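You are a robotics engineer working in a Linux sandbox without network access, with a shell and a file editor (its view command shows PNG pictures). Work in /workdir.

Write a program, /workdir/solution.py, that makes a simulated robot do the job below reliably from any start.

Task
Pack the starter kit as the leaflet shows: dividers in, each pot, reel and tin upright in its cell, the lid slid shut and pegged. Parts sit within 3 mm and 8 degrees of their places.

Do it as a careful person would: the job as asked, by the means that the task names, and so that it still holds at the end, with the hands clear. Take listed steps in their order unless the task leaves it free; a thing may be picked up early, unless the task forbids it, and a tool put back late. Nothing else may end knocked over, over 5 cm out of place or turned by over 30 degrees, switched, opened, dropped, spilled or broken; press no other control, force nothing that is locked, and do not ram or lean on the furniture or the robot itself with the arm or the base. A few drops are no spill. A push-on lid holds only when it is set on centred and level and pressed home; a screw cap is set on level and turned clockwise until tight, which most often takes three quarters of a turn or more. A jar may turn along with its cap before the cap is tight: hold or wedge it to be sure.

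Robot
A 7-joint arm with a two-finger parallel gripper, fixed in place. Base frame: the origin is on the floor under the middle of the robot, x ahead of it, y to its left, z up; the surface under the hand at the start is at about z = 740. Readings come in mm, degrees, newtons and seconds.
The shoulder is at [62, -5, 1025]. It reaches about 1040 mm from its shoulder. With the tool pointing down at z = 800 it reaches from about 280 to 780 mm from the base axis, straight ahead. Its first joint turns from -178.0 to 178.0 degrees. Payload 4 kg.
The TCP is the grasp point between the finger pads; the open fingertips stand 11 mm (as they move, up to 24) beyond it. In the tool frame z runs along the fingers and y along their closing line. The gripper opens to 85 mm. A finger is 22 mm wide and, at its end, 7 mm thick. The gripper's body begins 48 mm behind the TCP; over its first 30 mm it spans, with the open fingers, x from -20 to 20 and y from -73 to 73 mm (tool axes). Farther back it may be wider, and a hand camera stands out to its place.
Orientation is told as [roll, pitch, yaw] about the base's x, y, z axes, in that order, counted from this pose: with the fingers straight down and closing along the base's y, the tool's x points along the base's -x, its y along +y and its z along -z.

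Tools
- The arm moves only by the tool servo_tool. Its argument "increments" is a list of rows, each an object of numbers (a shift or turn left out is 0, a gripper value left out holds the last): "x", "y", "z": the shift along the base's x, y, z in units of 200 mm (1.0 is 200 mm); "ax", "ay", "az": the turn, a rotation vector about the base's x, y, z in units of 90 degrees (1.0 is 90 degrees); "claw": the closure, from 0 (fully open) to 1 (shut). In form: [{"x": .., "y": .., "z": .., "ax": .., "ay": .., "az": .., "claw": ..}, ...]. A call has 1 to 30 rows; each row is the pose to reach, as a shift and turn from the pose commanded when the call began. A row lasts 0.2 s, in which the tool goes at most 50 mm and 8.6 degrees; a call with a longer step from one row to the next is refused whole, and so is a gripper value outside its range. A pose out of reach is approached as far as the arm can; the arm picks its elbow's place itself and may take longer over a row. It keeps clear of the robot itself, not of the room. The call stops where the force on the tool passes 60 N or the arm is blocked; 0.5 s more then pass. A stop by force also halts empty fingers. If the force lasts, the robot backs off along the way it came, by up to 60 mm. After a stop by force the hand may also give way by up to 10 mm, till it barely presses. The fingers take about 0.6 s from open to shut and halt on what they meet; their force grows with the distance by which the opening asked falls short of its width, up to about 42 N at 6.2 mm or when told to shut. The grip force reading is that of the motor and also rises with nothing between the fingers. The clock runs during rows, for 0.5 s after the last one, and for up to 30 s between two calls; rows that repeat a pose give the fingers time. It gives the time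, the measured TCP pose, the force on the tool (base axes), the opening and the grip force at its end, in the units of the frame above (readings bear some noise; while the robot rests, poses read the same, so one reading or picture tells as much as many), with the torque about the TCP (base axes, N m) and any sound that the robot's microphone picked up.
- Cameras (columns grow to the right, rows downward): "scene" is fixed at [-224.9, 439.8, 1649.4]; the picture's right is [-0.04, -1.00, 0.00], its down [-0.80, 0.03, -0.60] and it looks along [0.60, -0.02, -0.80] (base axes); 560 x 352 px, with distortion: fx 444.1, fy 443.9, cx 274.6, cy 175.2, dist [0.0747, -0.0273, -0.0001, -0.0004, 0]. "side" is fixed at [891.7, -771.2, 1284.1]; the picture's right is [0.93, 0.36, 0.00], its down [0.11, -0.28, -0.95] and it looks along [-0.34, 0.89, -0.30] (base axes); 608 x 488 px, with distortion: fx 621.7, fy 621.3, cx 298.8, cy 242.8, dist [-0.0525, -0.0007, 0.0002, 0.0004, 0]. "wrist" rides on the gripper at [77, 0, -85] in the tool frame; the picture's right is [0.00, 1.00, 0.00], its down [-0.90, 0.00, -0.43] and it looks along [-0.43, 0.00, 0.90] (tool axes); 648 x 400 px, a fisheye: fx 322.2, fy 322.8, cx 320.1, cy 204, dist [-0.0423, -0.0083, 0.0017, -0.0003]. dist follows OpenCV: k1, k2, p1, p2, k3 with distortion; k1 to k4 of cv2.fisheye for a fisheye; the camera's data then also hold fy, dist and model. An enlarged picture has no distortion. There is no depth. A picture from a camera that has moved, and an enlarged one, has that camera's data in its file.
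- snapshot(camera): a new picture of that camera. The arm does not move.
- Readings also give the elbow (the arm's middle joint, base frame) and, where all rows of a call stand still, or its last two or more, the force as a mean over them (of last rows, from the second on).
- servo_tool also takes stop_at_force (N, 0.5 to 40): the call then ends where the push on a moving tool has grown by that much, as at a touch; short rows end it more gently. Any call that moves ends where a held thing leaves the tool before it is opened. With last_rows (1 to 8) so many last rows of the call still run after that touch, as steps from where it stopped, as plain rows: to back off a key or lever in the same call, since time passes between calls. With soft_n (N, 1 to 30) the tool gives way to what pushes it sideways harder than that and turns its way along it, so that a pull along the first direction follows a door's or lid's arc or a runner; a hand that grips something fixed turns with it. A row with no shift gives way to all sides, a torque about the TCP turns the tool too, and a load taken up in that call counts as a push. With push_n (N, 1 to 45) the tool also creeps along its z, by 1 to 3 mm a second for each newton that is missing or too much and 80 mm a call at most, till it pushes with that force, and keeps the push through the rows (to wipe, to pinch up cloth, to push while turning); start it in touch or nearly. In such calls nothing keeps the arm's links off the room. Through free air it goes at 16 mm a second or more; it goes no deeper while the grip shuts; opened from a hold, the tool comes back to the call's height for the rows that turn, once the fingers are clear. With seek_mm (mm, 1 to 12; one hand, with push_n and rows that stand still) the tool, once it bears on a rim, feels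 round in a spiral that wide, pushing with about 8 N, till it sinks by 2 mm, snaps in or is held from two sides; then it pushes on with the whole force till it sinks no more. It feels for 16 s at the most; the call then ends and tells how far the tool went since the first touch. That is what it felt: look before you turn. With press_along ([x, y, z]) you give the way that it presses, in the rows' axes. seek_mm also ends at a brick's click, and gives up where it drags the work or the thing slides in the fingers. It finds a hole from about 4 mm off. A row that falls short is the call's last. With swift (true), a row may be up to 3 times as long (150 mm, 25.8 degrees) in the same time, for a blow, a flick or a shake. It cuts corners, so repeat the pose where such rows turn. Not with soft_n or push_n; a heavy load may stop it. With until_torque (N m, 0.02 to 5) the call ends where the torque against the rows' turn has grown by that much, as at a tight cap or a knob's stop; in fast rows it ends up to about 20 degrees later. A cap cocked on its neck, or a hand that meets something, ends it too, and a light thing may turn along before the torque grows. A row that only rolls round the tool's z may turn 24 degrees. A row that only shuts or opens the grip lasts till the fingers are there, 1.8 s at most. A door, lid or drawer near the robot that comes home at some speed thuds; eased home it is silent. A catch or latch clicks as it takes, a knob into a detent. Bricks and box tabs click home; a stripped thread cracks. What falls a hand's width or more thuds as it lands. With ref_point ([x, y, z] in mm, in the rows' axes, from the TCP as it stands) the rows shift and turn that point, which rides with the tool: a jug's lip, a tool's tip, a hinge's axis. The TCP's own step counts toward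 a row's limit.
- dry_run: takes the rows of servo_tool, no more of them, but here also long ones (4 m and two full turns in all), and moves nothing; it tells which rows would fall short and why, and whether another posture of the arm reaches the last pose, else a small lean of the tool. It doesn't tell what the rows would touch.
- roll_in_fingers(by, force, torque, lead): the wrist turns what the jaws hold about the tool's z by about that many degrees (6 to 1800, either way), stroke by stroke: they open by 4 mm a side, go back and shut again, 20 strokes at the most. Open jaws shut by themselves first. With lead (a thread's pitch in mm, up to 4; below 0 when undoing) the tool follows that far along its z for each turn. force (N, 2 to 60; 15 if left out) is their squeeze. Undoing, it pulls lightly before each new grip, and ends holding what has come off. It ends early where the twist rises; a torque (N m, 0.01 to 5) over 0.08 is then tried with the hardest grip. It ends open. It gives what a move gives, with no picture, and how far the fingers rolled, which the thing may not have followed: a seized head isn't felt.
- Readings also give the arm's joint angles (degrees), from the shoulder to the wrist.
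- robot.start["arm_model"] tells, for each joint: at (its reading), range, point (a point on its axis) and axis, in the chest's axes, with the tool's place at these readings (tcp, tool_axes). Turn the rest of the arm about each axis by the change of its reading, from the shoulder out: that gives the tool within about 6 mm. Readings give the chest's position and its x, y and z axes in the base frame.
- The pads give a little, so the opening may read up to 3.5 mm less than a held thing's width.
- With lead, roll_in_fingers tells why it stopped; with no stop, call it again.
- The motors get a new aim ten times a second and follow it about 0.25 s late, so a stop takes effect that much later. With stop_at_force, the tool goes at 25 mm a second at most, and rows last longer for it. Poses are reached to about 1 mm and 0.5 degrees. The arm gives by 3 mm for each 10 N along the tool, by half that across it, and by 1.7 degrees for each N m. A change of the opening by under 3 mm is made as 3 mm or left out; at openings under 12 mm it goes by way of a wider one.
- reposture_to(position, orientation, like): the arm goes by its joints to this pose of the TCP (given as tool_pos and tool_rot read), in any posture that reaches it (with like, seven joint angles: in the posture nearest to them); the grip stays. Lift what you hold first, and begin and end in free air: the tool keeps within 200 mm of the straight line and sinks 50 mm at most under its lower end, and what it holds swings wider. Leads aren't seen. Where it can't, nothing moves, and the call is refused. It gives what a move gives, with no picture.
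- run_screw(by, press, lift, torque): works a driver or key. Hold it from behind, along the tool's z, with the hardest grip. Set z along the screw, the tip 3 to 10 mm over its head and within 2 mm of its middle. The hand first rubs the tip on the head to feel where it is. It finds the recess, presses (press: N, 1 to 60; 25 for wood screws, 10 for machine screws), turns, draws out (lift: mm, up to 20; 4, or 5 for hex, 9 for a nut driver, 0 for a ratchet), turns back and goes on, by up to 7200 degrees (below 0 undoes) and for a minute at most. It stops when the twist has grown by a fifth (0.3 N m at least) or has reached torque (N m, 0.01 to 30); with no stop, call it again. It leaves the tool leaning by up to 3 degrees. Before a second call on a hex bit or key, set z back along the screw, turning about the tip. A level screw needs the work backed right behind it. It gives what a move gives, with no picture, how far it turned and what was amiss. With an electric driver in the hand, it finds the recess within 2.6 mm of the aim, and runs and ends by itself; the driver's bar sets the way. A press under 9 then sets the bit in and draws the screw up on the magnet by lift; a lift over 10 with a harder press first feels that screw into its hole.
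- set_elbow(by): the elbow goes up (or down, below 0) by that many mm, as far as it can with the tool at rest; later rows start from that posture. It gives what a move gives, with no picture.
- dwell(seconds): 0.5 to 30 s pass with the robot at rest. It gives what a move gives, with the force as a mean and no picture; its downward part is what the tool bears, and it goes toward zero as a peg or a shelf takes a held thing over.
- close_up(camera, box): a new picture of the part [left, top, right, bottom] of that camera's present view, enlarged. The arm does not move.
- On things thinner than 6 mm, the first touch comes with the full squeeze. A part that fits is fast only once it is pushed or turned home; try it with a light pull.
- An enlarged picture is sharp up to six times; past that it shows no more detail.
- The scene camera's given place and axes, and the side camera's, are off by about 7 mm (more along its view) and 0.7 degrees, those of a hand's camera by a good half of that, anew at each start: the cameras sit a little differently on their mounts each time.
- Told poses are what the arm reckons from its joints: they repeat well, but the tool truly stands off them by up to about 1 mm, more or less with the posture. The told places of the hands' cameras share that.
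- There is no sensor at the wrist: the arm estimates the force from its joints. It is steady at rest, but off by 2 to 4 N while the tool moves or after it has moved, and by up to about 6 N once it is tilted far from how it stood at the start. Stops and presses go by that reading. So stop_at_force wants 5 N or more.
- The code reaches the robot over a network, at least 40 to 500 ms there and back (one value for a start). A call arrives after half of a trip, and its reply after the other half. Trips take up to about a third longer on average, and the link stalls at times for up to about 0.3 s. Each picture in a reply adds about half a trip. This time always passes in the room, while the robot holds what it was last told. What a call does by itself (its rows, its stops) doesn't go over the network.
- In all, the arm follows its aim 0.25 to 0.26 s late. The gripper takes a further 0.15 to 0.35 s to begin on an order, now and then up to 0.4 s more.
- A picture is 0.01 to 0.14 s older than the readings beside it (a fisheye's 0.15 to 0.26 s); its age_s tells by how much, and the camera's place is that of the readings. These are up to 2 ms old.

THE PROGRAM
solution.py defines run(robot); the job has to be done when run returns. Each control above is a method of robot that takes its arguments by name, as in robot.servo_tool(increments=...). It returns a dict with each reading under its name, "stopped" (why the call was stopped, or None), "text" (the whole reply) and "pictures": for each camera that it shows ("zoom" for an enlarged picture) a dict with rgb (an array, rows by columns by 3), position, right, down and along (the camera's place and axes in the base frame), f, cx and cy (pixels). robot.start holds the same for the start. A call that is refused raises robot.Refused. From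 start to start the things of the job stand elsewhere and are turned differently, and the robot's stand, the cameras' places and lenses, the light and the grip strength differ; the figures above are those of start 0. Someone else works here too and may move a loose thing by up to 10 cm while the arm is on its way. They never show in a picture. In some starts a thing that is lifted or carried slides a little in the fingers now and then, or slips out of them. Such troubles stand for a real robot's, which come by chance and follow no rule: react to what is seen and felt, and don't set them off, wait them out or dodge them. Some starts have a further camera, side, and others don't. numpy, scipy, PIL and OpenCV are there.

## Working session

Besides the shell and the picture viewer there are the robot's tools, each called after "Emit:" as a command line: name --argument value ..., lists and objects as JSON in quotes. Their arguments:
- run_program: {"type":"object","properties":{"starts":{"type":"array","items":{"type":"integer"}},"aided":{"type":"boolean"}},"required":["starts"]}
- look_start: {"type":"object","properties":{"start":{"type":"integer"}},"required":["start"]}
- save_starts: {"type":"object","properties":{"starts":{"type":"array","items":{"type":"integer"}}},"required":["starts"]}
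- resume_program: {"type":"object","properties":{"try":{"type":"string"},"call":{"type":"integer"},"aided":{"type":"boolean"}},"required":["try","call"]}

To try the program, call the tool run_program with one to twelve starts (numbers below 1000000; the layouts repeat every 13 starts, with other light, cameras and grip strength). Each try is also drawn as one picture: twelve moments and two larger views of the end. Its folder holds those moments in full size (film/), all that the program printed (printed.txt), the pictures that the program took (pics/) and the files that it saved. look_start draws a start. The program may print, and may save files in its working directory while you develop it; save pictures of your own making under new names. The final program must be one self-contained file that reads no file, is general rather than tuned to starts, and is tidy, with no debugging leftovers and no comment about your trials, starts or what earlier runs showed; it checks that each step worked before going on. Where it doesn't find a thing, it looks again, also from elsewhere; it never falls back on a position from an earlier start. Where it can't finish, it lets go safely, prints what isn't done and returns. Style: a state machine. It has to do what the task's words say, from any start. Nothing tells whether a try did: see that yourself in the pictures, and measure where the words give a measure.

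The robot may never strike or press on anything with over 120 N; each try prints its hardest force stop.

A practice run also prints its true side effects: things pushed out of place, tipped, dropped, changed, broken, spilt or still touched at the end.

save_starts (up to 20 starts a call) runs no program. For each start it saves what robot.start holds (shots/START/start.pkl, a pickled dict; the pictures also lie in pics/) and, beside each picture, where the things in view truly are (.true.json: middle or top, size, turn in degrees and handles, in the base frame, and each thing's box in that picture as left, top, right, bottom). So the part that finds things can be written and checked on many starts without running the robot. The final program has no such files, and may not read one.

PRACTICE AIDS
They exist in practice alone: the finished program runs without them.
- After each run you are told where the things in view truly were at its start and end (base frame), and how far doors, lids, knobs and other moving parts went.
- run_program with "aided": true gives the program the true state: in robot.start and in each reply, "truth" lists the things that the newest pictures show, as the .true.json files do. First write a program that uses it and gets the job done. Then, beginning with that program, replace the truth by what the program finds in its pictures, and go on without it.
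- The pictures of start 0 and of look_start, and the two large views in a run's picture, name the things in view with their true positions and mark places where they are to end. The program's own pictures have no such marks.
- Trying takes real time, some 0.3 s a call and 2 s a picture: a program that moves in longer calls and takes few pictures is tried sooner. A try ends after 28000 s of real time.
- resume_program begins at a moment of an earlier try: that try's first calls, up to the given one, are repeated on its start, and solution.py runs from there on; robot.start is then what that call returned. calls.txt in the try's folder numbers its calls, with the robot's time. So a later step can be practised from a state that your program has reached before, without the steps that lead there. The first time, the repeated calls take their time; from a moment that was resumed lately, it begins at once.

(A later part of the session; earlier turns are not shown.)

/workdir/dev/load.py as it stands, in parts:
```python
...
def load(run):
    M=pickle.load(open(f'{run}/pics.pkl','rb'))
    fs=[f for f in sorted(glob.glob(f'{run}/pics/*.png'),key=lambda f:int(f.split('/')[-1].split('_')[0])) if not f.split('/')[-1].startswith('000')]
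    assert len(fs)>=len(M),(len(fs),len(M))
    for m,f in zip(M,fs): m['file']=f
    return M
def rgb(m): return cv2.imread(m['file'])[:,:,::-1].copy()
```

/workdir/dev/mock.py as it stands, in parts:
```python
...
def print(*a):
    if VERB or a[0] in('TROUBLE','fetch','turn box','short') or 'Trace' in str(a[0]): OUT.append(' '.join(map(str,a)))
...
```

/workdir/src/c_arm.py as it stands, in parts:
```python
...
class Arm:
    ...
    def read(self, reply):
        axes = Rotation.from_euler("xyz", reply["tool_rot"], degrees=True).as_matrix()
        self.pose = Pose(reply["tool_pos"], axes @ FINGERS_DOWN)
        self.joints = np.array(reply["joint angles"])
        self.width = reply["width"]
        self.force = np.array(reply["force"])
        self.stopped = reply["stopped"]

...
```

```bash
cd /workdir && cat src/i_job.py
```

```text
# ---------------------------------------------------------------- the job

def pinch(point, yaw, tilt, width, depth, offset=0.0):
    """The hand's pose with its pads on the point, depth behind their tips and offset from their middle."""
    return Pose(point, hand_axes(yaw, tilt)) @ Pose((offset, 0, depth - tip_length(width)))


class Job:
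    """The state machine. Each state is a method that does one step, checks it and returns the next state."""

    def __init__(self, robot):
        self.robot, self.scene = robot, Scene()
        self.hand = Hand(robot, self.scene)
        self.arm = self.hand.arm
        camera = robot.start["pictures"]["scene"]
        watched = camera["position"] + camera["along"] * (TABLE - camera["position"][2]) / camera["along"][2]
        self.middle = self.arm.azimuth(watched)
        self.part = None

    # ---- looking

    def sweep(self):
        arm, hand = self.arm, self.hand
        azimuths = self.middle + np.array([-39, -13, 13, 39])
        if arm.azimuth(arm.pose.p) > self.middle:
            azimuths = azimuths[::-1]
        views = []
        for azimuth in azimuths:
            pose = Pose(arm.around(535, azimuth, 1100), hand_axes(azimuth - 180, 22))
            if hand.table_colour is None and not views:
                arm.unwind(pose)
            else:
                hand.travel(pose, height=1000)
            views.append(hand.picture(WIDE))
        if hand.table_colour is None:
            hand.table_colour = np.median(np.vstack([view.table_colour() for view in views]), 0)
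            for view in views:
                view.balance(hand.table_colour)
        return views

    def calibrate(self):
        """Finds how the camera sits on the hand, from the box seen from several sides."""
        hand, scene = self.hand, self.scene
        views = []
        facing = self.arm.azimuth(scene.box.p) - 180
        for turned, x, y, z in ((0, 0, 0, 190), (-100, 50, 0, 150), (-50, -70, 20, 130),
                                (40, 70, -20, 130), (100, -50, 0, 150), (100, 60, 0, 120)):
            options = [(abs(more) / 5 + back / 10, [Pose(scene.box((x, y, z)) + back * direction(facing),
                                                         hand_axes(facing + turned + more))])
                       for more in (0, -20, 20, -40, 40) for back in (0, 30, 60, 100)]
            (pose,), = hand.choose("look at the box", options, FULL_OPENING, want=25, least=12)
            hand.travel(pose)
            views.append(hand.picture())
        mount = hand.mount.copy()
        pose, _ = fit(Box, scene.box, views, flat(10, 5), reach=14, mount=mount)
        shares = [fit(Box, pose, [view], flat(0), reach=0.5)[1] for view in views]
        print('calib', mount, np.round(shares, 2).tolist(), err(pose, 'kit box'))  #D
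        if min(shares) < 0.55:
            raise Trouble("the box was not where it had been seen")
        hand.mount = mount
        scene.move_box(pose)
        return self.choose

    def look_into_box(self, near):
        """Takes a picture from over the inside of the box, near this pose, and measures the box anew."""
        hand, scene = self.hand, self.scene
        eye, inside = scene.box.inv()(near(CAMERA.p)), np.array([100, 35, np.inf])
        pose = near.shifted(scene.box.R @ (eye.clip(-inside, inside) - eye))
        (pose,), = hand.choose("look into the box", [(0, [pose]), (5, [hand.lifted(near, 0)])], self.arm.width)
        hand.travel(pose, height=min(CRUISE, pose.p[2]))
        view = hand.picture()
        self.measure_box(view)
        return view

    def measure_box(self, view):
        held = [] if self.hand.held is None else self.hand.held.shape.solids
        solids = [solid.placed(self.arm.pose @ self.hand.grip) for solid in held]
        pose, share = locate(Box, self.scene.box, [view], flat(7, 3), solids)
        print('box', '%.2f' % share, (self.scene.box.inv() @ pose).p[:2], round(wrap(pose.yaw - self.scene.box.yaw), 2), err(pose, 'kit box'))  #D
        if share < 0.5:
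            raise Trouble("the box was not where it had been seen")
        self.scene.move_box(pose)

    def measure(self, part, view, play, shape=None, solids=()):
        """Finds the part in the view, near where it was last seen."""
        pose, share = locate(shape or part.shape, part.pose, [view], play, solids)
        print('measure', part.name, '%.2f' % share, (part.pose.inv() @ pose).p, err(pose, part.name))  #D
        if share < 0.45:
            raise Trouble(f"the {part.name} was not where it had been seen")
        part.pose = pose

    def free_spots(self, near, room):
        """Places on the table with this much room round them, as (cost, place), the best first."""
        spots = np.array([self.arm.around(radius, azimuth, TABLE) for radius in range(380, 680, 25)
                          for azimuth in self.middle + np.arange(-50, 50, 3)])
        gaps = self.scene.room(spots, [self.part])
        costs = np.linalg.norm(spots - near, axis=1) / 100 + np.maximum(0, 2 * room - gaps) / 15
        return [(costs[index], spots[index]) for index in np.argsort(costs) if gaps[index] > room]

    # ---- the order of the work

    def choose(self):
        self.part = part = next((part for part in self.scene.parts if not part.packed), None)
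        if part is None:
            return None
        Spy.me.tag = part.name  #D
        if part.pose is None:
            raise Trouble(f"the {part.name} was not found")
        if isinstance(part.shape, Divider):
            return self.pick_divider
        if isinstance(part.shape, Lid):
            return self.make_room
        upright = part.pose.R[2, 2]
        if upright < -0.7:
            return self.lay_down
        if upright < 0.7:
            return self.pick_lying
        return self.pick_pot if isinstance(part.shape, Pot) else self.press_peg

    # ---- dividers

    def pick_divider(self):
        hand, part = self.hand, self.part
        grip = pinch((0 if part.shape.notches else 15, 0, 9.5), 180, 0, 4, 0)
        options = [(0, [(part.pose @ end @ grip).raised(45), part.pose @ end @ grip], end) for end in ENDS]
        (hover, _), end = hand.choose("take the divider", options, 18, but=[part])
        hand.travel(hover, opening=18)
        self.measure(part, hand.picture(), flat(7, 3))
        part.pose = part.pose @ end
        hand.go((part.pose @ grip).raised(28))
        hand.take(part, part.pose @ grip, 4)
        hand.go(self.arm.aim.raised(20), step=8)
        return self.insert_divider

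    def insert_divider(self):
        """One end goes in first and finds its wall; then the divider levels out and slides down its slots."""
        hand, scene, part = self.hand, self.scene, self.part
        half = part.shape.length / 2
        wall = (Box.LEDGE if part.shape.notches else Box.RIM) - Box.FLOOR
        pitch = np.degrees(6.5 / half)

        def at(way, shift, height, lean=0.0, aside=0.0):
            """The hand's pose with the divider's leading corner shifted along its slot, at this height."""
            corner = Pose((half + shift, aside, height), turn(lean * Y)) @ Pose((-half, 0, 0))
            return hand.holding_at(scene.box @ part.home @ way @ corner)

        options = [(0, [at(end, 0, 75), at(end, 0, 0)], end) for end in ENDS]
        (hover, _), end = hand.choose("reach into the box", options, 16, but=scene.dividers, least=-3)
        self.look_into_box(hover)
        hand.go(at(end, -4, wall + 9, pitch))
        if hand.feel(at(end, -4, wall - 4, pitch), force=6, step=3):
            raise Trouble("the divider met the rim of the box")
        hand.go(at(end, 1.0, wall - 4, pitch), at(end, 1.4, wall - 4), step=1.6)
        print(' level', ((scene.box @ part.home @ end).inv() @ self.arm.pose @ hand.grip).p, self.arm.force)  #D
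        height = wall - 4
        for aside in (0, 1.2, -1.2, 2.2, -2.2):
            hand.feel(at(end, 0.2, height + 1.5, 0, aside), at(end, 0.2, height - 3, 0, aside),
                      at(end, 0.2, -1.5), force=9, step=3)
            height = (self.arm.pose @ hand.grip).p[2] - TABLE - Box.FLOOR
            print(' down', aside, ((scene.box @ part.home @ end).inv() @ self.arm.pose @ hand.grip).p, self.arm.force)  #D
            if height < 7:
                break
        else:
            raise Trouble("the divider jammed in its slots")
        hand.release(11)
        hand.go(self.arm.aim.raised(45))
        part.pose = scene.box @ part.home @ end
        if height > 1.5 and hand.press(part.pose @ pinch(Divider.HEIGHT * Z, 180, 0, 0, 0), 8) > 2:
            raise Trouble("the divider did not go home")
        part.packed = True
        print('result', inbox(part))  #D
        return self.choose

    # ---- pots, reels and the tin

    def cell_options(self, grip, step):
        """Hand poses that put the pot into its cell, keeping the fingertips above the dividers."""
        home, top = self.scene.box @ self.part.home, TABLE + Box.FLOOR + Divider.HEIGHT + 1.5
        options = [(0, [tips_above(home @ spin @ grip, 38, top)], spin) for spin in spins(step)]
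        return self.hand.rank(options, 41, but=[self.part, *self.scene.dividers], want=2.5, least=0.4)

    def pick_pot(self):
        hand, scene, part = self.hand, self.scene, self.part
        in_box = Box.OUTSIDE.placed(scene.box).distance(part.pose.p) < 0
        opening, top = (44, TABLE + Box.FLOOR + Divider.HEIGHT + 1.5) if in_box else (54, TABLE + 2)
        plans = []
        for tilt in (0, 10, -10, 20, 30, 40):
            for offset in (0, 4, -4, 7, -7):
                grip = pinch((part.shape.height - 10 + abs(tilt) / 12) * Z, 0, tilt, 38, 4, offset)
                options = [(0, [tips_above(part.pose @ spin @ grip, 38, top)]) for spin in spins(5 if in_box else 15)]
                for cost, (grasp,) in hand.rank(options, opening, but=[part, *scene.dividers], want=2.5 if in_box else 6,
                                                least=0.0 if in_box else 1.5)[:1]:
                    cells = self.cell_options(grip, 5)
                    plans.append((cost + abs(tilt) / 8 + abs(offset) / 6 + (cells[0][0] if cells else 20), grasp))
            if plans and min(cost for cost, _ in plans) < 4 + abs(tilt) / 8:
                break
        if not plans:
            raise Trouble(f"no room or reach to take the {part.name}")
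        print('plan', round(min(plans, key=lambda plan: plan[0])[0], 1), 'tilt %.0f' % angle_between(min(plans, key=lambda plan: plan[0])[1].R[:, 2], -Z))  #D
        grip = part.pose.inv() @ min(plans, key=lambda plan: plan[0])[1]
        hand.travel(hand.lifted(part.pose @ grip, (part.pose @ grip).p[2] + 50), opening=opening)
        if in_box:
            self.measure(part, hand.picture(), flat(5), part.shape.top_only())
        else:
            self.measure(part, hand.picture(), flat(10))
        hand.go(hand.lifted(part.pose @ grip, (part.pose @ grip).p[2] + (32 if in_box else 22)))
        hand.take(part, part.pose @ grip, 38)
        return self.place_pot

    def place_pot(self):
        hand, scene, part = self.hand, self.scene, self.part
        grip = hand.grip.inv()
        cells = self.cell_options(level((0, 0, 0), 90 - heading(grip.R[:, 1])) @ grip, 5)
        if not cells:
            return self.put_aside
        cost, (pose,), spin = cells[0]
        print('cell', round(cost, 1))  #D
        place = scene.box.inv() @ pose
        self.look_into_box(hand.lifted(pose, CRUISE))
        hand.go(hand.lifted(scene.box @ place, CRUISE - 5), (scene.box @ place).raised(36))
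        hand.feel(scene.box @ place, force=7, step=5)
        print(' down', ((scene.box @ place).inv() @ self.arm.pose).p, self.arm.force, self.arm.stopped)  #D
        if self.arm.pose.p[2] > pose.p[2] + 9:
            raise Trouble(f"the {part.name} met something on the way into its cell")
        hand.release(3.8)
        hand.go(self.arm.aim.raised(30), step=8)
        return self.check_pot

    def check_pot(self):
        scene, part = self.scene, self.part
        view = self.look_into_box(self.hand.lifted(self.arm.aim, CRUISE))
        part.pose = scene.box @ part.home
        self.measure(part, view, flat(7), part.shape.top_only(), [solid.placed(scene.box) for solid in Box.solids])
        miss = np.linalg.norm(part.pose.p - scene.box(part.home.p))
        print('result', inbox(part), 'seen', (scene.box.inv()(part.pose.p) - part.home.p)[:2])  #D
        if miss > 2.0:
            part.troubles += 1
            return self.pick_pot
        part.packed = True
        return self.choose

    def put_aside(self):
        """Stands the held pot or peg on a free place nearby."""
        hand, part = self.hand, self.part
        options = [(cost, [tips_above(hand.holding_at(Pose(spot) @ spin), self.arm.width, TABLE + 1.5)])
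                   for cost, spot in self.free_spots(self.arm.pose.p, 35)[:12] for spin in spins(30)]
        (pose,), = hand.choose(f"put the {part.name} down", options, 54)
        hand.set_down(pose, 14)
        part.pose = level([*part.pose.p[:2], TABLE])
        return self.choose

    # ---- turning a pot or the peg the right way up, in quarter turns

    def lay_down(self):
        hand, part, shape = self.hand, self.part, self.part.shape
        width = 2 * shape.radius
        self.measure(part, hand.look_at(part.pose(shape.centre), 170, width + 16), flat(10))
        options = [(0, [pinch(part.pose(shape.waist * Z), yaw, 55, width, 3, 2.5)]) for yaw in range(0, 360, 15)]
        (grasp,), = hand.choose(f"take the {part.name}", options, width + 16, but=[part], want=12)
        hand.travel(grasp.raised(30))
        hand.take(part, grasp, width)
        options = []
        for cost, spot in self.free_spots(part.pose.p, 45)[:25]:
            for yaw in range(0, 360, 20):
                hand_pose = Pose(R=hand_axes(yaw, -35))
                hand_pose = hand_pose.shifted(spot + shape.radius * Z - (hand_pose @ hand.grip)(shape.centre))
                options.append((cost, [tips_above(hand_pose, width, TABLE + 1),
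                                       pinch(spot + shape.radius * Z, yaw, 50, width, 3)]))
        (pose, _), = hand.choose(f"lay the {part.name} down", options, width + 16, want=12)
        hand.set_down(pose, 10)
        axis = part.pose.R[:, 2]
        lying = level([*part.pose(shape.centre)[:2], TABLE + shape.radius], heading(axis))
        part.pose = lying @ Pose(R=turn(90 * Y)) @ Pose(-shape.centre)
        return self.choose

    def pick_lying(self):
        hand, part, shape = self.hand, self.part, self.part.shape
        width = 2 * shape.radius
        self.measure(part, hand.look_at(part.pose(shape.centre), 170, width + 16), np.array([0, 14, 14, 20, 0, 0]))
        point, yaw = part.pose(shape.waist * Z), heading(part.pose.R[:, 2])
        options = [(cost, [pinch(point, yaw + 180 * (tilt < 0), tilt, width, 3, offset)])
                   for cost, tilt, offset in ((0, 50, 4.4), (0, -40, -3.7))]
        (grasp,), = hand.choose(f"take the {part.name}", options, width + 16, but=[part])
        hand.travel(grasp.raised(25))
        hand.take(part, grasp, width)
        return self.put_aside if isinstance(shape, Pot) else self.insert_peg

    # ---- the lid

    def slide_options(self, box):
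        """The ways to hold the lid's knob in which the hand can slide it into a box at this pose."""
        return [(0, [box @ level((x, 0, Box.LEDGE)) @ end @ KNOB_GRIP for x in (225, 115, 0)], end) for end in ENDS]

    def make_room(self):
        """Turns and shifts the box by its wall, if the lid could not be slid in as it stands."""
        hand, scene, arm = self.hand, self.scene, self.arm
        way = bulk_balls(Lid.bulk, level((230, 0, Box.LEDGE)))
        others = scene.obstacles([Box, self.part])
        rim = Box.OUTSIDE.points()[Box.OUTSIDE.points()[:, 2] == 0]

        def will_do(box, gap):
            return clearance([box], way, others)[0] > gap and hand.rank(
                self.slide_options(box), 30, but=[Box, self.part], least=gap)

        if will_do(scene.box, 10):
            return self.fetch_lid
        moves = sorted(itertools.product(range(-120, 121, 30), range(-120, 121, 30), range(-120, 121, 10)),
                       key=lambda move: np.hypot(*move[:2]) / 2 + abs(move[2]))
        least = min(10, scene.room(scene.box(rim), [Box]).min() - 2)
        for x, y, twist in moves:
            path = [scene.box.nudged(share * np.array([x, y, 0, 0, 0, twist])) for share in np.linspace(0, 1, 7)]
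            if not will_do(path[-1], 25) or scene.room(np.array([box(rim) for box in path]), [Box]).min() < least:
                continue
            grips = [pinch((along, side * 56.5, 50), yaw, 0, 9, 0)
                     for along in (-6, 45, -60) for side in (1, -1) for yaw in (0, 180)]
            options = hand.rank([(abs(grip.p[0]) / 30, [box @ grip for box in path], grip) for grip in grips],
                                24, but=[Box], least=8)
            if options:
                break
        else:
            raise Trouble("no room to slide the lid in")
        grip = options[0][2]
        print('turn box', x, y, twist, grip.p)  #D
        self.look_into_box((scene.box @ grip).raised(50))
        hand.travel((scene.box @ grip).raised(20), opening=22, height=CRUISE - 15)
        if hand.feel(scene.box @ grip):
            raise Trouble("met something on the way down to the box's wall")
        arm.open_to(0)
        if not 6 < arm.width < 11:
            raise Trouble("the fingers did not close on the box's wall")
        count = 3 + int(np.hypot(x, y) / 8 + abs(twist) / 3)
        path = [scene.box.nudged(share * np.array([x, y, 0, 0, 0, twist])) for share in np.linspace(0, 1, count)]
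        hand.must(arm.follow([box @ grip for box in path]))
        scene.move_box(arm.pose @ grip.inv())
        scene.move_box(level([*scene.box.p[:2], TABLE], scene.box.yaw))
        arm.open_to(20)
        hand.go(arm.aim.raised(30))
        self.measure_box(hand.look_at(scene.box((0, 0, 50)), 230))
        return self.make_room

    def fetch_lid(self):
        """Brings the lid to where the hand can take it from straight above."""
        hand, scene, part = self.hand, self.scene, self.part
        if self.knob_options():
            return self.pick_lid
        self.measure(part, hand.look_at(part.pose(Lid.centre), 260), flat(10, 4))
        options = []
        for x, yaw, tilt, skew in itertools.product((0, 12, -12), range(0, 360, 90), range(10, 60, 5), (0, 8, -8)):
            width = 50 if yaw % 180 else 14
            if width == 14 or not x:
                grip = tips_above(pinch((x, 0, 12), yaw, tilt, width, 6), width, 5.5)
                options.append((tilt / 10 + abs(x) / 6 + abs(skew) / 3 + width / 25,
                                [part.pose @ level((0, 0, 0), skew) @ grip], grip, width))
        (grasp,), grip, width = hand.choose("take the lid", options, 70, but=[part], want=6)
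        print('fetch', 'tilt %.0f' % angle_between(grasp.R[:, 2], -Z), width, grip.p)  #D
        footprint = Lid.bulk[0].points()[Lid.bulk[0].points()[:, 2] == 0]
        options = []
        for cost, spot in self.free_spots(part.pose.p, 65)[:150]:
            poses = [Pose(spot) @ spin for spin in spins(20)]
            gaps = scene.room(np.array([pose(footprint) for pose in poses]), [part]).min(1)
            options += [(cost + abs(wrap(pose.yaw - part.pose.yaw)) / 90 + max(0, 25 - gap) / 5,
                         [pose @ grip, pose @ end @ KNOB_GRIP])
                        for pose, gap in zip(poses, gaps) for end in ENDS if gap > 10]
        options = sorted(options, key=lambda option: option[0])[:400]
        (pose, _), = hand.choose("lay the lid down", options, width + 16, but=[part], want=6)
        hand.travel(hand.lifted(grasp, grasp.p[2] + 30), opening=width + 24)
        hand.take(part, grasp, width, grip.inv())
        hand.set_down(pose.raised(-1), 16)
        part.pose = level([*part.pose.p[:2], TABLE], part.pose.yaw)
        return self.pick_lid

    def knob_options(self):
        ends = [end for _, _, end in self.hand.rank(self.slide_options(self.scene.box), 30, but=[Box, self.part])]
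        return self.hand.rank([(end.R[0, 0] < 0, [self.part.pose @ end @ KNOB_GRIP], end) for end in ends],
                              30, but=[self.part], want=4)

    def pick_lid(self):
        hand, part = self.hand, self.part
        options = self.knob_options()
        if not options:
            return self.fetch_lid
        grip = options[0][2] @ KNOB_GRIP
        hand.travel(hand.lifted(part.pose @ grip, CRUISE), opening=30)
        self.measure(part, hand.picture(), flat(10, 5))
        hand.go((part.pose @ grip).raised(25))
        hand.take(part, part.pose @ grip, 14)
        g, share = fit(part.shape, self.arm.pose @ hand.grip, [hand.picture()], np.array([1, 1, 3, 1, 3, 1]), reach=3); d = hand.grip.inv() @ self.arm.pose.inv() @ g  #D
        print(' in hand', '%.2f' % share, d.p.round(2).tolist(), turn_vector(d.R).round(2).tolist())  #D
        return self.slide_lid

    def slide_lid(self):
        """One edge of the nose goes between the walls first and finds its wall; then the lid levels and slides."""
        hand, scene, part = self.hand, self.scene, self.part

        def at(x, shift=0.0, height=0.0, roll=0.0):
            """The hand's pose with the lid's left edge shifted towards its wall, this high over the ledge."""
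            left = Pose((x, Lid.HALF_WIDTH + shift, Box.LEDGE + height), turn(-roll * X))
            return hand.holding_at(scene.box @ left @ Pose(-Lid.HALF_WIDTH * Y))

        view = self.look_into_box(at(150, 0, 45))
        g, share = fit(part.shape, self.arm.pose @ hand.grip, [view], np.array([1, 1, 3, 1, 3, 1]), reach=3); d = hand.grip.inv() @ self.arm.pose.inv() @ g  #D
        print(' in hand', '%.2f' % share, d.p.round(2).tolist(), turn_vector(d.R).round(2).tolist())  #D
        start = 104 - Lid.NOSE
        def rep(tag): q = scene.box.inv() @ self.arm.pose @ hand.grip; print('  ', tag, q.p, turn_vector(q.R), scene.box.R.T @ self.arm.force, Spy.me.state['moment'], self.arm.stopped)  #D
        hand.go(at(start, -3, 40), at(start, -3, 19, 6))
        rep('hover')  #D
        if hand.feel(at(start, -3, 5, 6), force=6, step=3):
            raise Trouble("the lid met the rim of the box")
        rep('low')  #D
        hand.go(at(start, 1.2, 5, 6), at(start, 1.5, 5), at(start, 0.2, 3), at(start, 0, -0.3), step=1.6)
        rep('level')  #D
        hand.feel(at(start - 25, 0, 0), force=8, step=3)
        rep('entered')  #D
        hand.feel(at(110, 0, 0.3), force=12, step=5)
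        rep('half')  #D
        hand.feel(at(part.home.p[0] - 3, 0, 0.3), force=12, step=5)
        rep('shut')  #D
        hand.release(14)
        hand.go(self.arm.aim.raised(30))
        return self.check_lid

    def check_lid(self):
        hand, scene, part = self.hand, self.scene, self.part
        view = hand.look_at(scene.box((50, 0, 56)), 190)
        self.measure_box(view)
        part.pose = scene.box @ part.home
        self.measure(part, view, np.array([10, 0.5, 0, 0, 0, 0]), solids=[s.placed(scene.box) for s in Box.solids])
        print('result', inbox(part), 'seen', scene.box.inv()(part.pose.p))  #D
        part.packed = True
        return self.choose

    # ---- the peg

    def insert_peg(self):
        hand, scene, part = self.hand, self.scene, self.part
        options = [(0, [hand.holding_at(scene.box @ part.home.raised(9) @ spin)], spin) for spin in spins(10)]
        _, spin = hand.choose("put the peg in", options, 26, but=[scene.lid], want=6, least=0.5)

        def at(height):
            """The hand's pose with the peg's tip this high over the lid."""
            return hand.holding_at(scene.box @ part.home.raised(18 + height) @ spin)

        self.measure_box(hand.look_at(scene.box((70, 0, 56)), 190))
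        hand.travel(at(12))
        def rep(tag): q = scene.box.inv() @ self.arm.pose @ hand.grip; print('  ', tag, q.p, 'tilt %.1f' % angle_between(q.R[:, 2], Z), scene.box.R.T @ self.arm.force, Spy.me.state['moment'], self.arm.stopped)  #D
        hand.picture(); rep('hover'); print(true('locking'), scene.box(Box.HOLE))  #D
        if hand.feel(at(-8.5), force=6, step=2):
            rep('met')  #D
            self.arm.follow([self.arm.aim] * 2, push_n=9, seek_mm=4, press_along=[0, 0, -1])
            self.arm.aim = self.arm.pose
            print(Spy.me.last['text'])  #D
            hand.check_hold()
        rep('in')  #D
        if self.arm.pose.p[2] > at(-5.5).p[2]:
            raise Trouble("the peg did not find its hole")
        hand.release(10)
        hand.go(self.arm.aim.raised(35), step=10)
        part.pose = scene.box @ part.home
        return self.press_peg

    def press_peg(self):
        hand, scene, part = self.hand, self.scene, self.part
        top = (scene.box @ part.home)(Peg.height * Z)
        options = [(0, [pinch(top, yaw, 0, 0, 0)]) for yaw in range(0, 360, 30)]
        (pose,), = hand.choose("press the peg home", options, 0, but=[part])
        print(true('locking'))  #D
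        if hand.press(pose, 15, 20) > 1.5:
            raise Trouble("the peg did not go home")
        hand.picture(); print(true('locking'))  #D
        part.packed = True
        return self.choose


KNOB_GRIP = pinch((0, 0, 6), 0, 0, 14, 0)
```

```bash
cd /workdir && cat dev/spy.py dev/drive.py dev/mock.py dev/lib.py dev/t9.py dev/load.py; ls runs | tail -40
```

```text
import pickle, time, traceback, builtins
np.set_printoptions(suppress=True, precision=1, linewidth=220)
LOG = open('log.txt', 'w')
class Spy:
    me = None
    def __init__(s, robot):
        s.r = robot; s.start = robot.start; s.Refused = robot.Refused; s.truth = robot.start.get('truth', []); s.last = robot.start
        s.known = s.truth; s.pics = []; s.tag = ''; s.n = 0; Spy.me = s; s.state = robot.start
    def __getattr__(s, n):
        def f(**k):
            r = getattr(s.r, n)(**k); s.truth = r.get('truth', s.truth); s.truth = s.truth + [t for t in s.known if t['name'] not in [u['name'] for u in s.truth]]; s.known = s.truth; s.last = r; s.n += 1
            if 'tool_pos' in r: s.state = r
            for cam, p in r.get('pictures', {}).items():
                s.pics.append(dict(n=s.n, tag=s.tag, cam=cam, pic={a: b for a, b in p.items() if a != 'rgb'}, truth=s.truth,
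                                   **{a: s.state[a] for a in ('tool_pos', 'tool_rot', 'width', 'time_s')}))
                pickle.dump(s.pics, open('pics.pkl', 'wb'))
            return r
        return f
def print(*a):
    s = Spy.me
    LOG.write(('[%d %.0fs] ' % (s.n, s.state['time_s']) if s else '') + ' '.join(map(str, a)) + '\n'); LOG.flush()
def true(name): return [t for t in Spy.me.truth if name in t['name']]

def tpose(t):
    c = np.array(t['centre'])
    if 'peg' in t['name'] and 'block' not in t['name']:
        if t['tilt'] > 150: return Pose(c + 16 * Z, turn(180 * X))
        if t['tilt'] < 30: return Pose(c - 16 * Z)
        return None
    return level([*c[:2], t['foot_top_z'][0]], t['yaw'])
def nearest(pose, name):
    ts = true({'peg': 'locking', 'lid': 'sliding'}.get(name, name.split()[0] if 'divider' not in name and name != 'kit box' else name))
    return min(ts, key=lambda t: np.linalg.norm(np.array(t['centre']) - pose.p)) if ts else None
def err(pose, name):
    t = nearest(pose, name)
    if t is None: return ''
    if tpose(t) is None or 30 < t['tilt'] < 150: return 'true %s yaw %s tilt %s; mine %s %s' % (t['centre'], t['yaw'], t['tilt'], pose(16 * Z), pose.R[:, 2].round(2).tolist())
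    return 'err %s %.1f' % ((pose.p - tpose(t).p), wrap(pose.yaw - t['yaw'], 180))
JOB = None
def inbox(part):
    b = true('kit box'); t = nearest(JOB.scene.box @ part.home, part.name)
    if not b or t is None: return ''
    return '%s at %s yaw %.0f tilt %s z %s' % (part.name, (JOB.scene.box.inv()(t['centre']) - part.home.p)[:2], wrap(t['yaw'] - b[0]['yaw'] - part.home.yaw, 180), t['tilt'], t['foot_top_z'])
class Tab:
    def __init__(s, pts): s.h = cv2.convexHull(np.float32(pts)[:, :2].copy())
    def margin(s, p): return np.array([cv2.pointPolygonTest(s.h, (float(q[0]), float(q[1])), True) + 45 for q in p.reshape(-1, 3)]).reshape(p.shape[:-1])
def from_truth(job):
    sc = job.scene; sc.box = tpose(true('kit box')[0])
    if sc.rack is None:
        sc.rack = Pose((tpose(true('long')[0]).p + tpose(true('short')[0]).p) / 2, tpose(true('long')[0]).R).at_height(TABLE)
        sc.table = Tab([t['centre'] for t in Spy.me.truth]); sc.peg_block = tpose(true('peg block')[0]) if true('peg block') else None
    shorts = true('short')
    for p in sc.parts: p.packed = False
    for p in sc.parts:
        home = sc.box @ p.home
        if p.name == 'short divider':
            t = min(shorts, key=lambda t: np.linalg.norm(np.array(t['centre']) - home.p)); shorts.remove(t)
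        else: t = nearest(home, p.name)
        p.pose = tpose(t) or p.pose
        if p.pose and np.linalg.norm(p.pose.p - home.p) < 3: p.packed = True
def run(robot):
    global JOB
    robot = Spy(robot); JOB = job = Job(robot); n = 0
    def survey():
        robot.tag = 'survey'; job.sweep(); from_truth(job); robot.tag = 'calib'
        return job.choose if job.hand.mount.any() else job.calibrate
    state = survey
    while state and n < 4:
        print('==', state.__name__, job.part and job.part.name)
        try: state = state()
        except Trouble as t:
            print('TROUBLE', t); n += 1
            if job.hand.held or 'divider slipped' in str(t): break
            job.arm.line(job.arm.aim.raised(60)); state = survey
        except Exception: print(traceback.format_exc()); break
"""offline smoke test of the planning: python dev/mock.py layouts..."""
import sys,glob,json,os,pickle
os.chdir('/tmp')
for _f in sorted(glob.glob('/workdir/src/*.py'))+['/workdir/dev/spy.py','/workdir/dev/drive.py']: exec(compile(open(_f).read(),_f,'exec'))
import builtins
VERB=os.environ.get('V')
def print(*a):
    if VERB or a[0] in('TROUBLE','fetch','turn box','short') or 'Trace' in str(a[0]): OUT.append(' '.join(map(str,a)))
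class FV:
    def table_colour(s): return np.ones((3,3))
    def balance(s,c): pass
class R:
    class Refused(Exception): pass
    def __init__(s,k):
        s.start=pickle.load(open(f'/workdir/shots/{k}/start.pkl','rb')); T={}
        for f in glob.glob(f'/workdir/shots/{k}/pics/*.true.json'):
            d=json.load(open(f)); d=d if isinstance(d,list) else d['things']
            for t in d: T[(t['name'],tuple(t['centre']))]=t
        s.start['truth']=list(T.values())
def follow(s,poses,opening=None,**o):
    prev=s.aim
    for p in poses:
        assert np.linalg.norm(p.p-prev.p)<50 and np.linalg.norm(turn_vector(p.R@prev.R.T))<8.6,'step'
        r,b,sp=s.posture(p)
        if r>736 or abs(sp)>172 or b>122: print('short',round(r),round(b),round(sp),traceback.extract_stack()[-4].name,traceback.extract_stack()[-3].name); break
        prev=p
    s.pose=s.aim=poses[-1]; s.joints=np.zeros(7); Spy.me.n+=1
    if opening is not None:
        s.width=opening
        if opening==0:
            fr=sys._getframe(2); s.width=fr.f_locals.get('width',9 if fr.f_code.co_name=='make_room' else 0)
    return True
Arm.follow=follow
def unwind(s,p): s.pose=s.aim=p
Arm.unwind=unwind
Hand.picture=lambda s,w=None:FV()
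def locate(shape,pose,*a,**k): return pose,1
def fit(shape,pose,*a,**k):
    if k.get('mount') is not None: k['mount']+=0.1
    return pose,1
Hand.press=(lambda f:lambda s,*a:(f(s,*a),0)[1])(Hand.press)
LEAF={0:(694,675,-50),3:(754,470,-41),5:(744,545,-45),6:(643,634,-39),7:(642,580,-59)}
ft=from_truth
def from_truth(job):
    ft(job)
    if K in LEAF:
        x,y,a=LEAF[K]; job.scene.leaflet=level((x,y,TABLE),a)@Pose((0,-67,0))
for K in map(int,sys.argv[1:]):
    OUT=[]; t0=time.time(); run(R(K)); builtins.print(K,'%.0fs'%(time.time()-t0),Spy.me.n,sum(p.packed for p in JOB.scene.parts),('\n' if VERB else ' | ').join(OUT))
import glob as _g
for _f in sorted(_g.glob('/workdir/src/[a-g]_*.py')): exec(compile(open(_f).read(),_f,'exec'))
exec(open('/workdir/dev/load.py').read())
def hand(m): return Pose(m['tool_pos'],Rotation.from_euler('xyz',m['tool_rot'],degrees=True).as_matrix()@FINGERS_DOWN)
def view(m,col=None,mount=None):
    v=View(dict(m['pic'],rgb=rgb(m)),hand(m),m['width']); v.raw=rgb(m); v.m=m
    if col is not None: v.balance(col)
    if mount is not None: v.correct(mount)
    return v
def tru(m,name,k=0): return [t for t in m['truth'] if name in t['name']][k]
def tpose(t): return level([*t['centre'][:2],t['foot_top_z'][0]],t['yaw'])
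def draw(v,shape,pose,solids=(),im=None,gain=1.0):
    im=np.clip(255*(v.raw[:,:,::-1]/255.*gain)**0.8,0,255).astype(np.uint8).copy() if im is None else im
    s=Sighting(v,shape,pose,1.2,solids)
    if len(s.places):
        off,w=s.match(0.5)
        for p,o,k in zip(s.pixels,off,w):
            good=k>0.5 and abs(o)<0.3*s.scale+0.7
            cv2.circle(im,(int(p[0]*16),int(p[1]*16)),16,(255,255,0) if good else (255,0,255),-1,cv2.LINE_AA,4)
    return im
def sheet(ims,cols,sc=1,out='/workdir/v/m.png'):
    ims=[cv2.resize(i,None,fx=sc,fy=sc,interpolation=cv2.INTER_AREA if sc<1 else cv2.INTER_CUBIC) for i in ims]
    H=max(i.shape[0] for i in ims);W=max(i.shape[1] for i in ims);M=np.zeros(((len(ims)+cols-1)//cols*H,cols*W,3),np.uint8)
    for k,i in enumerate(ims): M[k//cols*H:k//cols*H+i.shape[0],k%cols*W:k%cols*W+i.shape[1]]=i
    cv2.imwrite(out,M)
class Geo:
    """regress edge offsets on outward and z shifts per edge group"""
    def __init__(s): s.d={}
    def add(s,v,shape,P,key,solids=()):
        g=Sighting(v,shape,P,1.5,solids)
        if not len(g.places): return
        off,w=g.match(0.7)
        a=((v.project(P(g.places+0.1*g.rows[:,6:9]))-g.pixels)*g.normals).sum(1)*10/g.scale
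        b=((v.project(P(g.places+0.1*Z))-g.pixels)*g.normals).sum(1)*10/g.scale
        for row,o,k,aa,bb in zip(g.rows,off/g.scale,w,a,b): s.d.setdefault(key(row),[]).append((o,k,aa,bb))
    def show(s):
        for k,v in sorted(s.d.items(),key=str):
            v=np.array(v); g=v[v[:,1]>.5]
            if len(g)<10: print(k,len(v),'few'); continue
            x=least_squares(lambda x:np.r_[g[:,2:]@x-g[:,0],x[1]*.2],[0,0],loss='cauchy',f_scale=.2)
            print(k,len(v),'found %.2f'%(len(g)/len(v)),'med %.2f'%np.median(g[:,0]),'out,dz',x.x,'res %.2f'%np.median(np.abs(x.fun)))
def linekey(row): return ('x %.1f z %.1f'%(row[0],row[2]) if abs(row[6])>.99 else 'y %.1f z %.1f'%(row[1],row[2]) if abs(row[7])>.99 else 'ring z %.1f'%row[2])+' c%.1f'%row[9]
def survey(r,k=0,cal=True):
    M=load(r); S=[m for m in M if m['tag']=='survey']; col=np.median(np.vstack([view(m).table_colour() for m in S[:4]]),0)
    mount=np.zeros(6)
    if cal:
        import re
        for l in open(r+'/log.txt'):
            g=re.search(r'calib \[([^\]]*)\]',l)
            if g: mount=np.array(g.group(1).split(),float)
    T={}
    for m in S[4*k:4*k+4]:
        for t in m['truth']: T[(t['name'],tuple(t['centre']))]=t
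    return [view(m,col,mount) for m in S[4*k:4*k+4]],list(T.values())
exec(open('/workdir/dev/lib.py').read())
import time,sys
src=open('/workdir/dev/drive.py').read(); exec(src[:src.index('JOB = None')])
def true(n): return [t for t in T if n in t['name']]
np.set_printoptions(precision=1)
for r in sys.argv[1:]:
    r,k=(r.split(':')+[0])[:2]
    V,T=survey('runs/'+r,int(k)); print('==',r); t0=time.time(); sc=Scene()
    s=Survey(sc,V,np.array([450,400,740.]),np.array([60,0,1025.])); s.find_parts()
    print('%.1fs'%(time.time()-t0),[(p.name,err(p.pose,p.name) if p.pose else None) for p in sc.parts if p.pose is None or nearest(p.pose,p.name) is None or np.linalg.norm((p.pose.p-nearest(p.pose,p.name)['centre'])[:2])>3])
import pickle,glob,cv2,numpy as np
np.set_printoptions(suppress=True,precision=2,linewidth=200)
def load(run):
    M=pickle.load(open(f'{run}/pics.pkl','rb'))
    fs=[f for f in sorted(glob.glob(f'{run}/pics/*.png'),key=lambda f:int(f.split('/')[-1].split('_')[0])) if not f.split('/')[-1].startswith('000')]
    assert len(fs)>=len(M),(len(fs),len(M))
    for m,f in zip(M,fs): m['file']=f
    return M
def rgb(m): return cv2.imread(m['file'])[:,:,::-1].copy()
002_start0
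004_start5
005_start5
006_start5
007_start0
007_start11
007_start13
007_start2
007_start3
007_start5
007_start6
007_start7
008_start13
008_start2
008_start6
008_start7
009_start26
009_start27
009_start28
009_start29
009_start30
009_start31
009_start32
009_start33
009_start34
009_start35
009_start36
009_start38
010_start3
010_start5
010_start7
011_start3
011_start6
012_start3
012_start6
013_start3
013_start6
```

View /workdir/start0/pics/000_scene.png

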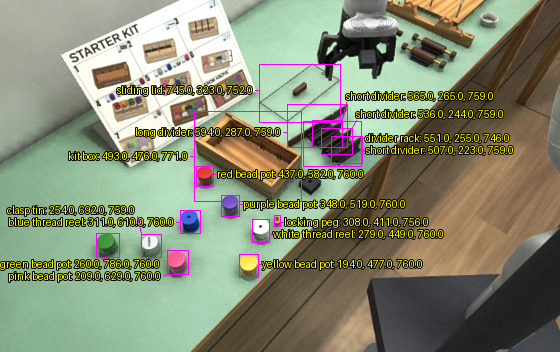

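```bash
cd /workdir && ls runs/009_start26/pics | head -20; cat dev/e6.py | head -40; python - <<'E'
exec(open('dev/lib.py').read())
for r in ['009_start26','013_start3']:
    M=load('runs/'+r); print(r,len(M)); 
    for m in M[:12]: print(m['tag'],m['cam'],m['tool_pos'],m['tool_rot'],m['width'],rgb(m).shape,round(m['pic']['f']))
E
```

```text
000_scene.json
000_scene.png
000_side.json
000_side.png
000_wrist.json
000_wrist.png
003_wrist.json
003_wrist.png
005_wrist.json
005_wrist.png
008_wrist.json
008_wrist.png
010_wrist.json
010_wrist.png
011_zoom.json
011_zoom.png
015_zoom.json
015_zoom.png
018_zoom.json
018_zoom.png
def run(robot):
    robot=Spy(robot); a=Arm(robot)
    c=robot.start['pictures']['scene']; mid=a.azimuth(c['position']+c['along']*(740-c['position'][2])/c['along'][2])
    def snap(tag): robot.tag=tag; return robot.snapshot(camera='wrist')['pictures']['wrist']
    def zoom(tag,box=(174,20,474,320)): robot.tag=tag; return robot.close_up(camera='wrist',box=list(box))
    offs=[-32,0,32]
    if a.azimuth(a.pose.p)>mid: offs=offs[::-1]
    for k,o in enumerate(offs):
        P=Pose(a.around(540,mid+o,1070),hand_axes(mid+o-180,20))
        if k==0: a.unwind(P)
        else: a.follow(a.steps(a.aim,P,45,True))
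        snap('survey'); print(a.joints,a.pose.p-P.p)
    def go(P,h=960):
        a.follow(a.steps(a.aim,a.aim.at_height(max(h,a.aim.p[2])),45)+a.steps(a.aim.at_height(max(h,a.aim.p[2])),P.at_height(h),45,True)+a.steps(P.at_height(h),P,40)); a.settle()
    b=true('kit box')[0]; B=np.array(b['centre']); az=a.azimuth(B)
    P=Pose(a.around(600,az+8,1080),hand_axes(az+8-180,55)); a.follow(a.steps(a.aim,P,45,True)); snap('leaflet'); zoom('leaflet',(124,0,524,300))
    a.follow(a.steps(a.aim,Pose(a.around(500,az,1000),hand_axes(az-180)),45,True))
    for dy,z in [(0,930),(-100,900),(-50,870),(50,900),(100,870)]:
        go(Pose([B[0],B[1],z],hand_axes(az-180+dy)),z); zoom('box',(144,0,504,300))
    def lookat(p,d,tag,box=(174,20,474,320)):
        az=a.azimuth(p)
        for tilt in (10,20,30,40,50,60):
            R=hand_axes(az-180,tilt); P=Pose(p-R@(np.array([77,0,-85])+d*np.array([-.3,0,.954])),R)
            if a.reaches(P): break
        go(P); zoom(tag,box)
    t=true('short div')[1]; lookat(np.array(t['centre']),260,'rack',(144,0,504,300))
    for t in (true('short div')[0],true('long div')[0]):
        y=t['yaw']+(180 if abs(wrap(t['yaw']-a.azimuth(np.array(t['centre']))))<90 else 0)
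        go(Pose([*t['centre'][:2],840],hand_axes(y)),880); zoom(t['name'],(144,0,504,300))
    lookat(np.array(true('lid')[0]['centre']),270,'lid',(144,0,504,300))
    lookat(np.array(true('locking')[0]['centre']),200,'peg',(244,70,404,230))
    for n in ('tin','white','green'):
        t=true(n)[0]
        if a.radius(np.array(t['centre']))<700:
            go(Pose([*t['centre'][:2],850],hand_axes(a.azimuth(np.array(t['centre']))-90)),900); zoom(n,(224,110,424,310))
009_start26 16
survey wrist [529.0, 269.0, 1070.3] [0.0, 19.8, -150.1] 85.3 (400, 648, 3) 322
survey wrist [314.5, 476.5, 1070.2] [0.3, 20.1, -118.0] 85.3 (400, 648, 3) 322
survey wrist [23.8, 538.4, 1069.6] [0.1, 20.1, -86.1] 85.3 (400, 648, 3) 322
leaflet wrist [396.9, 495.5, 1079.9] [0.2, 54.8, -124.2] 85.3 (400, 648, 3) 322
leaflet zoom [396.9, 495.5, 1079.9] [0.2, 54.8, -124.2] 85.3 (648, 648, 3) 349
box zoom [492.5, 476.2, 930.0] [0.0, 0.1, -132.2] 85.3 (648, 648, 3) 408
box zoom [493.1, 475.6, 900.1] [-0.2, 0.0, 127.7] 85.3 (648, 648, 3) 408
box zoom [492.7, 476.7, 869.6] [0.2, 0.0, 177.8] 85.3 (648, 648, 3) 408
box zoom [492.9, 475.8, 899.6] [0.2, 0.2, -82.6] 85.3 (648, 648, 3) 408
box zoom [492.7, 476.1, 870.0] [0.0, -0.2, -32.4] 85.3 (648, 648, 3) 408
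rack zoom [512.1, 231.1, 919.7] [0.1, 10.1, -152.7] 85.3 (648, 648, 3) 408
short divider zoom [506.6, 223.3, 839.7] [0.1, -0.2, 125.8] 85.3 (648, 648, 3) 408
013_start3 57
survey zoom [594.7, 14.9, 1100.0] [0.0, 22.1, -178.5] 85.2 (648, 648, 3) 349
survey zoom [534.0, 247.8, 1100.4] [-0.1, 21.8, -152.6] 85.2 (648, 648, 3) 349
survey zoom [377.4, 430.4, 1100.0] [0.2, 21.9, -126.4] 85.2 (648, 648, 3) 349
survey zoom [156.4, 526.3, 1099.6] [0.1, 21.9, -100.3] 85.2 (648, 648, 3) 349
calib zoom [437.7, 299.7, 929.7] [-0.4, 0.0, -141.5] 85.2 (648, 648, 3) 408
calib zoom [401.6, 335.3, 890.3] [0.2, 0.1, 118.6] 85.2 (648, 648, 3) 408
calib zoom [472.8, 236.5, 869.3] [0.0, 0.0, 168.6] 85.2 (648, 648, 3) 408
calib zoom [401.6, 363.7, 870.1] [0.1, 0.1, -101.5] 85.2 (648, 648, 3) 408
calib zoom [472.1, 264.8, 890.3] [0.0, 0.2, -41.6] 85.2 (648, 648, 3) 408
calib zoom [394.9, 342.5, 859.8] [0.0, 0.1, -41.6] 85.2 (648, 648, 3) 408
long divider zoom [586.0, 109.8, 823.7] [-0.2, -0.2, -73.0] 17.6 (648, 648, 3) 408
long divider zoom [441.4, 295.1, 857.0] [0.0, -0.2, -44.9] 4.0 (648, 648, 3) 408
```

```bash
cd /workdir && grep -l "" runs/*/log.txt | wc -l; grep -i -E "slipped|left the tool|TROUBLE" runs/*/log.txt runs/*/printed.txt | cut -c1-220 | head -40; cat runs/013_start6/log.txt | cut -c1-170 | head -60
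```

```text
25
runs/010_start5/log.txt:    raise Trouble(f"the {part.name} slipped out of the fingers")
runs/010_start5/log.txt:<run_path>.Trouble: the short divider slipped out of the fingers
runs/013_start3/log.txt:[86 158s] TROUBLE the red pot was not where it had been seen
runs/013_start6/log.txt:[21 42s] TROUBLE the box was not where it had been seen
runs/013_start6/log.txt:[125 251s] TROUBLE the yellow pot slipped out of the fingers
runs/013_start6/log.txt:[166 332s] TROUBLE the purple pot slipped out of the fingers
runs/013_start6/log.txt:[300 618s] TROUBLE the peg did not go home
runs/007_start13/printed.txt:short divider [ 0. -0. 24.] t0 y-179 w4.1 ['carry@46 [-6. 65. 98.] t81 y-115 w0.0 stopped in row 10: the held thing left the tool; the commanded pose is now the measured one', "LOST {'name': 
runs/007_start2/printed.txt:white thread reel [ 0.  1. 33.] t0 y-39 w37.6 ['back@166 [-41. -16. 100.] t0 y-43 w0.0 stopped in row 4: the held thing left the tool; the commanded pose is now the measured one', "LOST {'name
runs/007_start6/printed.txt:green bead pot [-1.  1. 33.] t0 y81 w37.2 ['lift@122 [ 1. 13. 63.] t0 y79 w13.1 stopped in row 2: the held thing left the tool; the commanded pose is now the measured one', "LOST {'name': 'gre
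runs/007_start7/printed.txt:short divider [-0.  1. 25.] t0 y0 w4.0 ['up@42 [  0.  -0. 120.] t0 y0 w0.0 stopped in row 5: the held thing left the tool; the commanded pose is now the measured one', "LOST {'name': 'short di
runs/007_start7/printed.txt:yellow bead pot [-1. -0. 33.] t0 y55 w37.5 ['up@88 [ -0. -28. 121.] t0 y56 w26.4 stopped in row 4: the held thing left the tool; the commanded pose is now the measured one', "LOST {'name': 'ye
runs/007_start7/printed.txt:green bead pot [ 0. -1. 34.] t0 y-67 w37.5 ['down@110 [ 1. -1. 55.] t0 y-64 w20.1 stopped in row 5: the held thing left the tool; the commanded pose is now the measured one', "LOST {'name': 'g
[0 0s] == survey None
[8 18s] == calibrate None
[21 42s] calib [ 2.2 -3.8  4.2  0.1  0.1  0.2] [0.58, 0.73, 0.16, 0.34, 0.14, 0.1] err [-8.3 20.6  0. ] 0.4
[21 42s] TROUBLE the box was not where it had been seen
[22 45s] == survey None
[30 60s] == calibrate None
[44 87s] calib [ 1.2 -2.9  4.7 -0.2 -0.4 -0.2] [0.92, 1.0, 0.94, 0.81, 1.0, 0.92] err [1.1 1.  0. ] -0.4
[44 87s] == choose None
[44 87s] == pick_divider long divider
[47 93s] measure long divider 0.84 [0.4 0.8 0. ] err [0.8 0.3 0. ] 0.3
[50 98s] take long divider 4.0 [-0.   0.   0.5]
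[51 99s] == insert_divider long divider
[53 103s] box 0.98 [ 0.5 -0.3] 0.11 err [1.1 1.6 0. ] -0.3
[56 109s]  level [ 1.4 -0.2 39.9] [ 1.2 -1.6 -0.4]
[57 113s]  down 0 [ 0.3 -0.1  0.1] [-0.3 -2.9  3.5]
[59 116s] result long divider at [0.3 1.2] yaw 0 tilt 0 z [748.0, 776.0]
[59 116s] == choose long divider
[59 116s] == pick_divider short divider
[62 121s] measure short divider 0.86 [1.5 1.6 0. ] err [2.2 0.2 0. ] 0.1
[65 126s] take short divider 4.0 [0.2 0.1 0.2]
[66 127s] == insert_divider short divider
[68 132s] box 1.00 [0.4 0.4] -0.08 err [1.5 0.6 0. ] -0.3
[71 139s]  level [ 1.9  0.  50.9] [ 1.  -2.5 -1.6]
[72 144s]  down 0 [ 1.  -0.3 -0. ] [-0.6 -2.2  3.8]
[74 147s] result short divider at [ 0.  -0.9] yaw 0 tilt 0 z [748.0, 776.0]
[74 147s] == choose short divider
[74 147s] == pick_divider short divider
[78 154s] measure short divider 0.87 [-0.4  1.5  0. ] err [0.7 1.4 0. ] 0.1
[81 159s] take short divider 4.0 [-0.1  0.  -0. ]
[82 160s] == insert_divider short divider
[84 165s] box 0.85 [-0.3 -1.9] 0.9 err [1.2 0.6 0. ] 0.6
[87 172s]  level [ 1.4  0.4 51.1] [ 0.6 -2.1 -1.8]
[88 176s]  down 0 [ 1.1 -0.2 -0.2] [ 1.2 -1.7  0. ]
[90 180s] result short divider at [-0.1 -0.8] yaw -1 tilt 0 z [748.0, 776.0]
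[90 180s] == choose short divider
[90 180s] == pick_divider short divider
[93 186s] measure short divider 0.85 [0.6 0.8 0. ] err [1.  0.2 0. ] 0.1
[96 190s] take short divider 4.0 [ 0.1 -0.7 -0.3]
[97 192s] == insert_divider short divider
[99 196s] box 1.00 [-0.2 -1.5] 0.62 err [0.5 0.4 0. ] 0.2
[102 203s]  level [ 1.6  0.1 51.2] [-1.7 -2.7 -0.1]
[103 208s]  down 0 [ 0.8  0.  -0. ] [-0.7 -2.1  1.7]
[105 211s] result short divider at [ 0.2 -0.3] yaw 0 tilt 0 z [748.0, 776.0]
[105 211s] == choose short divider
[105 211s] == pick_pot red pot
[105 211s] plan 2.8 tilt 0
[108 217s] measure red pot 0.88 [-0.5 -0.5  0. ] err [-0.2  0.7  0. ] 0.0
[111 223s] take red pot 37.6 [ 0.4  0.2 -0.2]
[111 223s] == place_pot red pot
[111 223s] cell 1.4
[113 228s] box 0.84 [-0.2 -0.7] -0.56 err [1.2 0.7 0. ] -0.4
[115 233s]  down [0.4 0.1 0.5] [ 2.1  0.1 -2.9] None
[117 236s] == check_pot red pot
[119 238s] box 1.00 [ 0.2 -0. ] -0.02 err [1.1 0.9 0. ] -0.4
[119 238s] measure red pot 0.94 [-0.1 -1.3  0. ] err [ 1.1 -0.   0. ] 58.6
[119 238s] result red pot at [ 0.6 -0.4] yaw -59 tilt 0 z [748.0, 788.0] seen [-0.1 -1.3]
[119 238s] == choose red pot
[119 238s] == pick_pot yellow pot
[119 238s] plan 0.1 tilt 0
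[121 243s] measure yellow pot 0.80 [ 0.6 -1.2  0. ] err [0.8 1.1 0. ] 0.0
```

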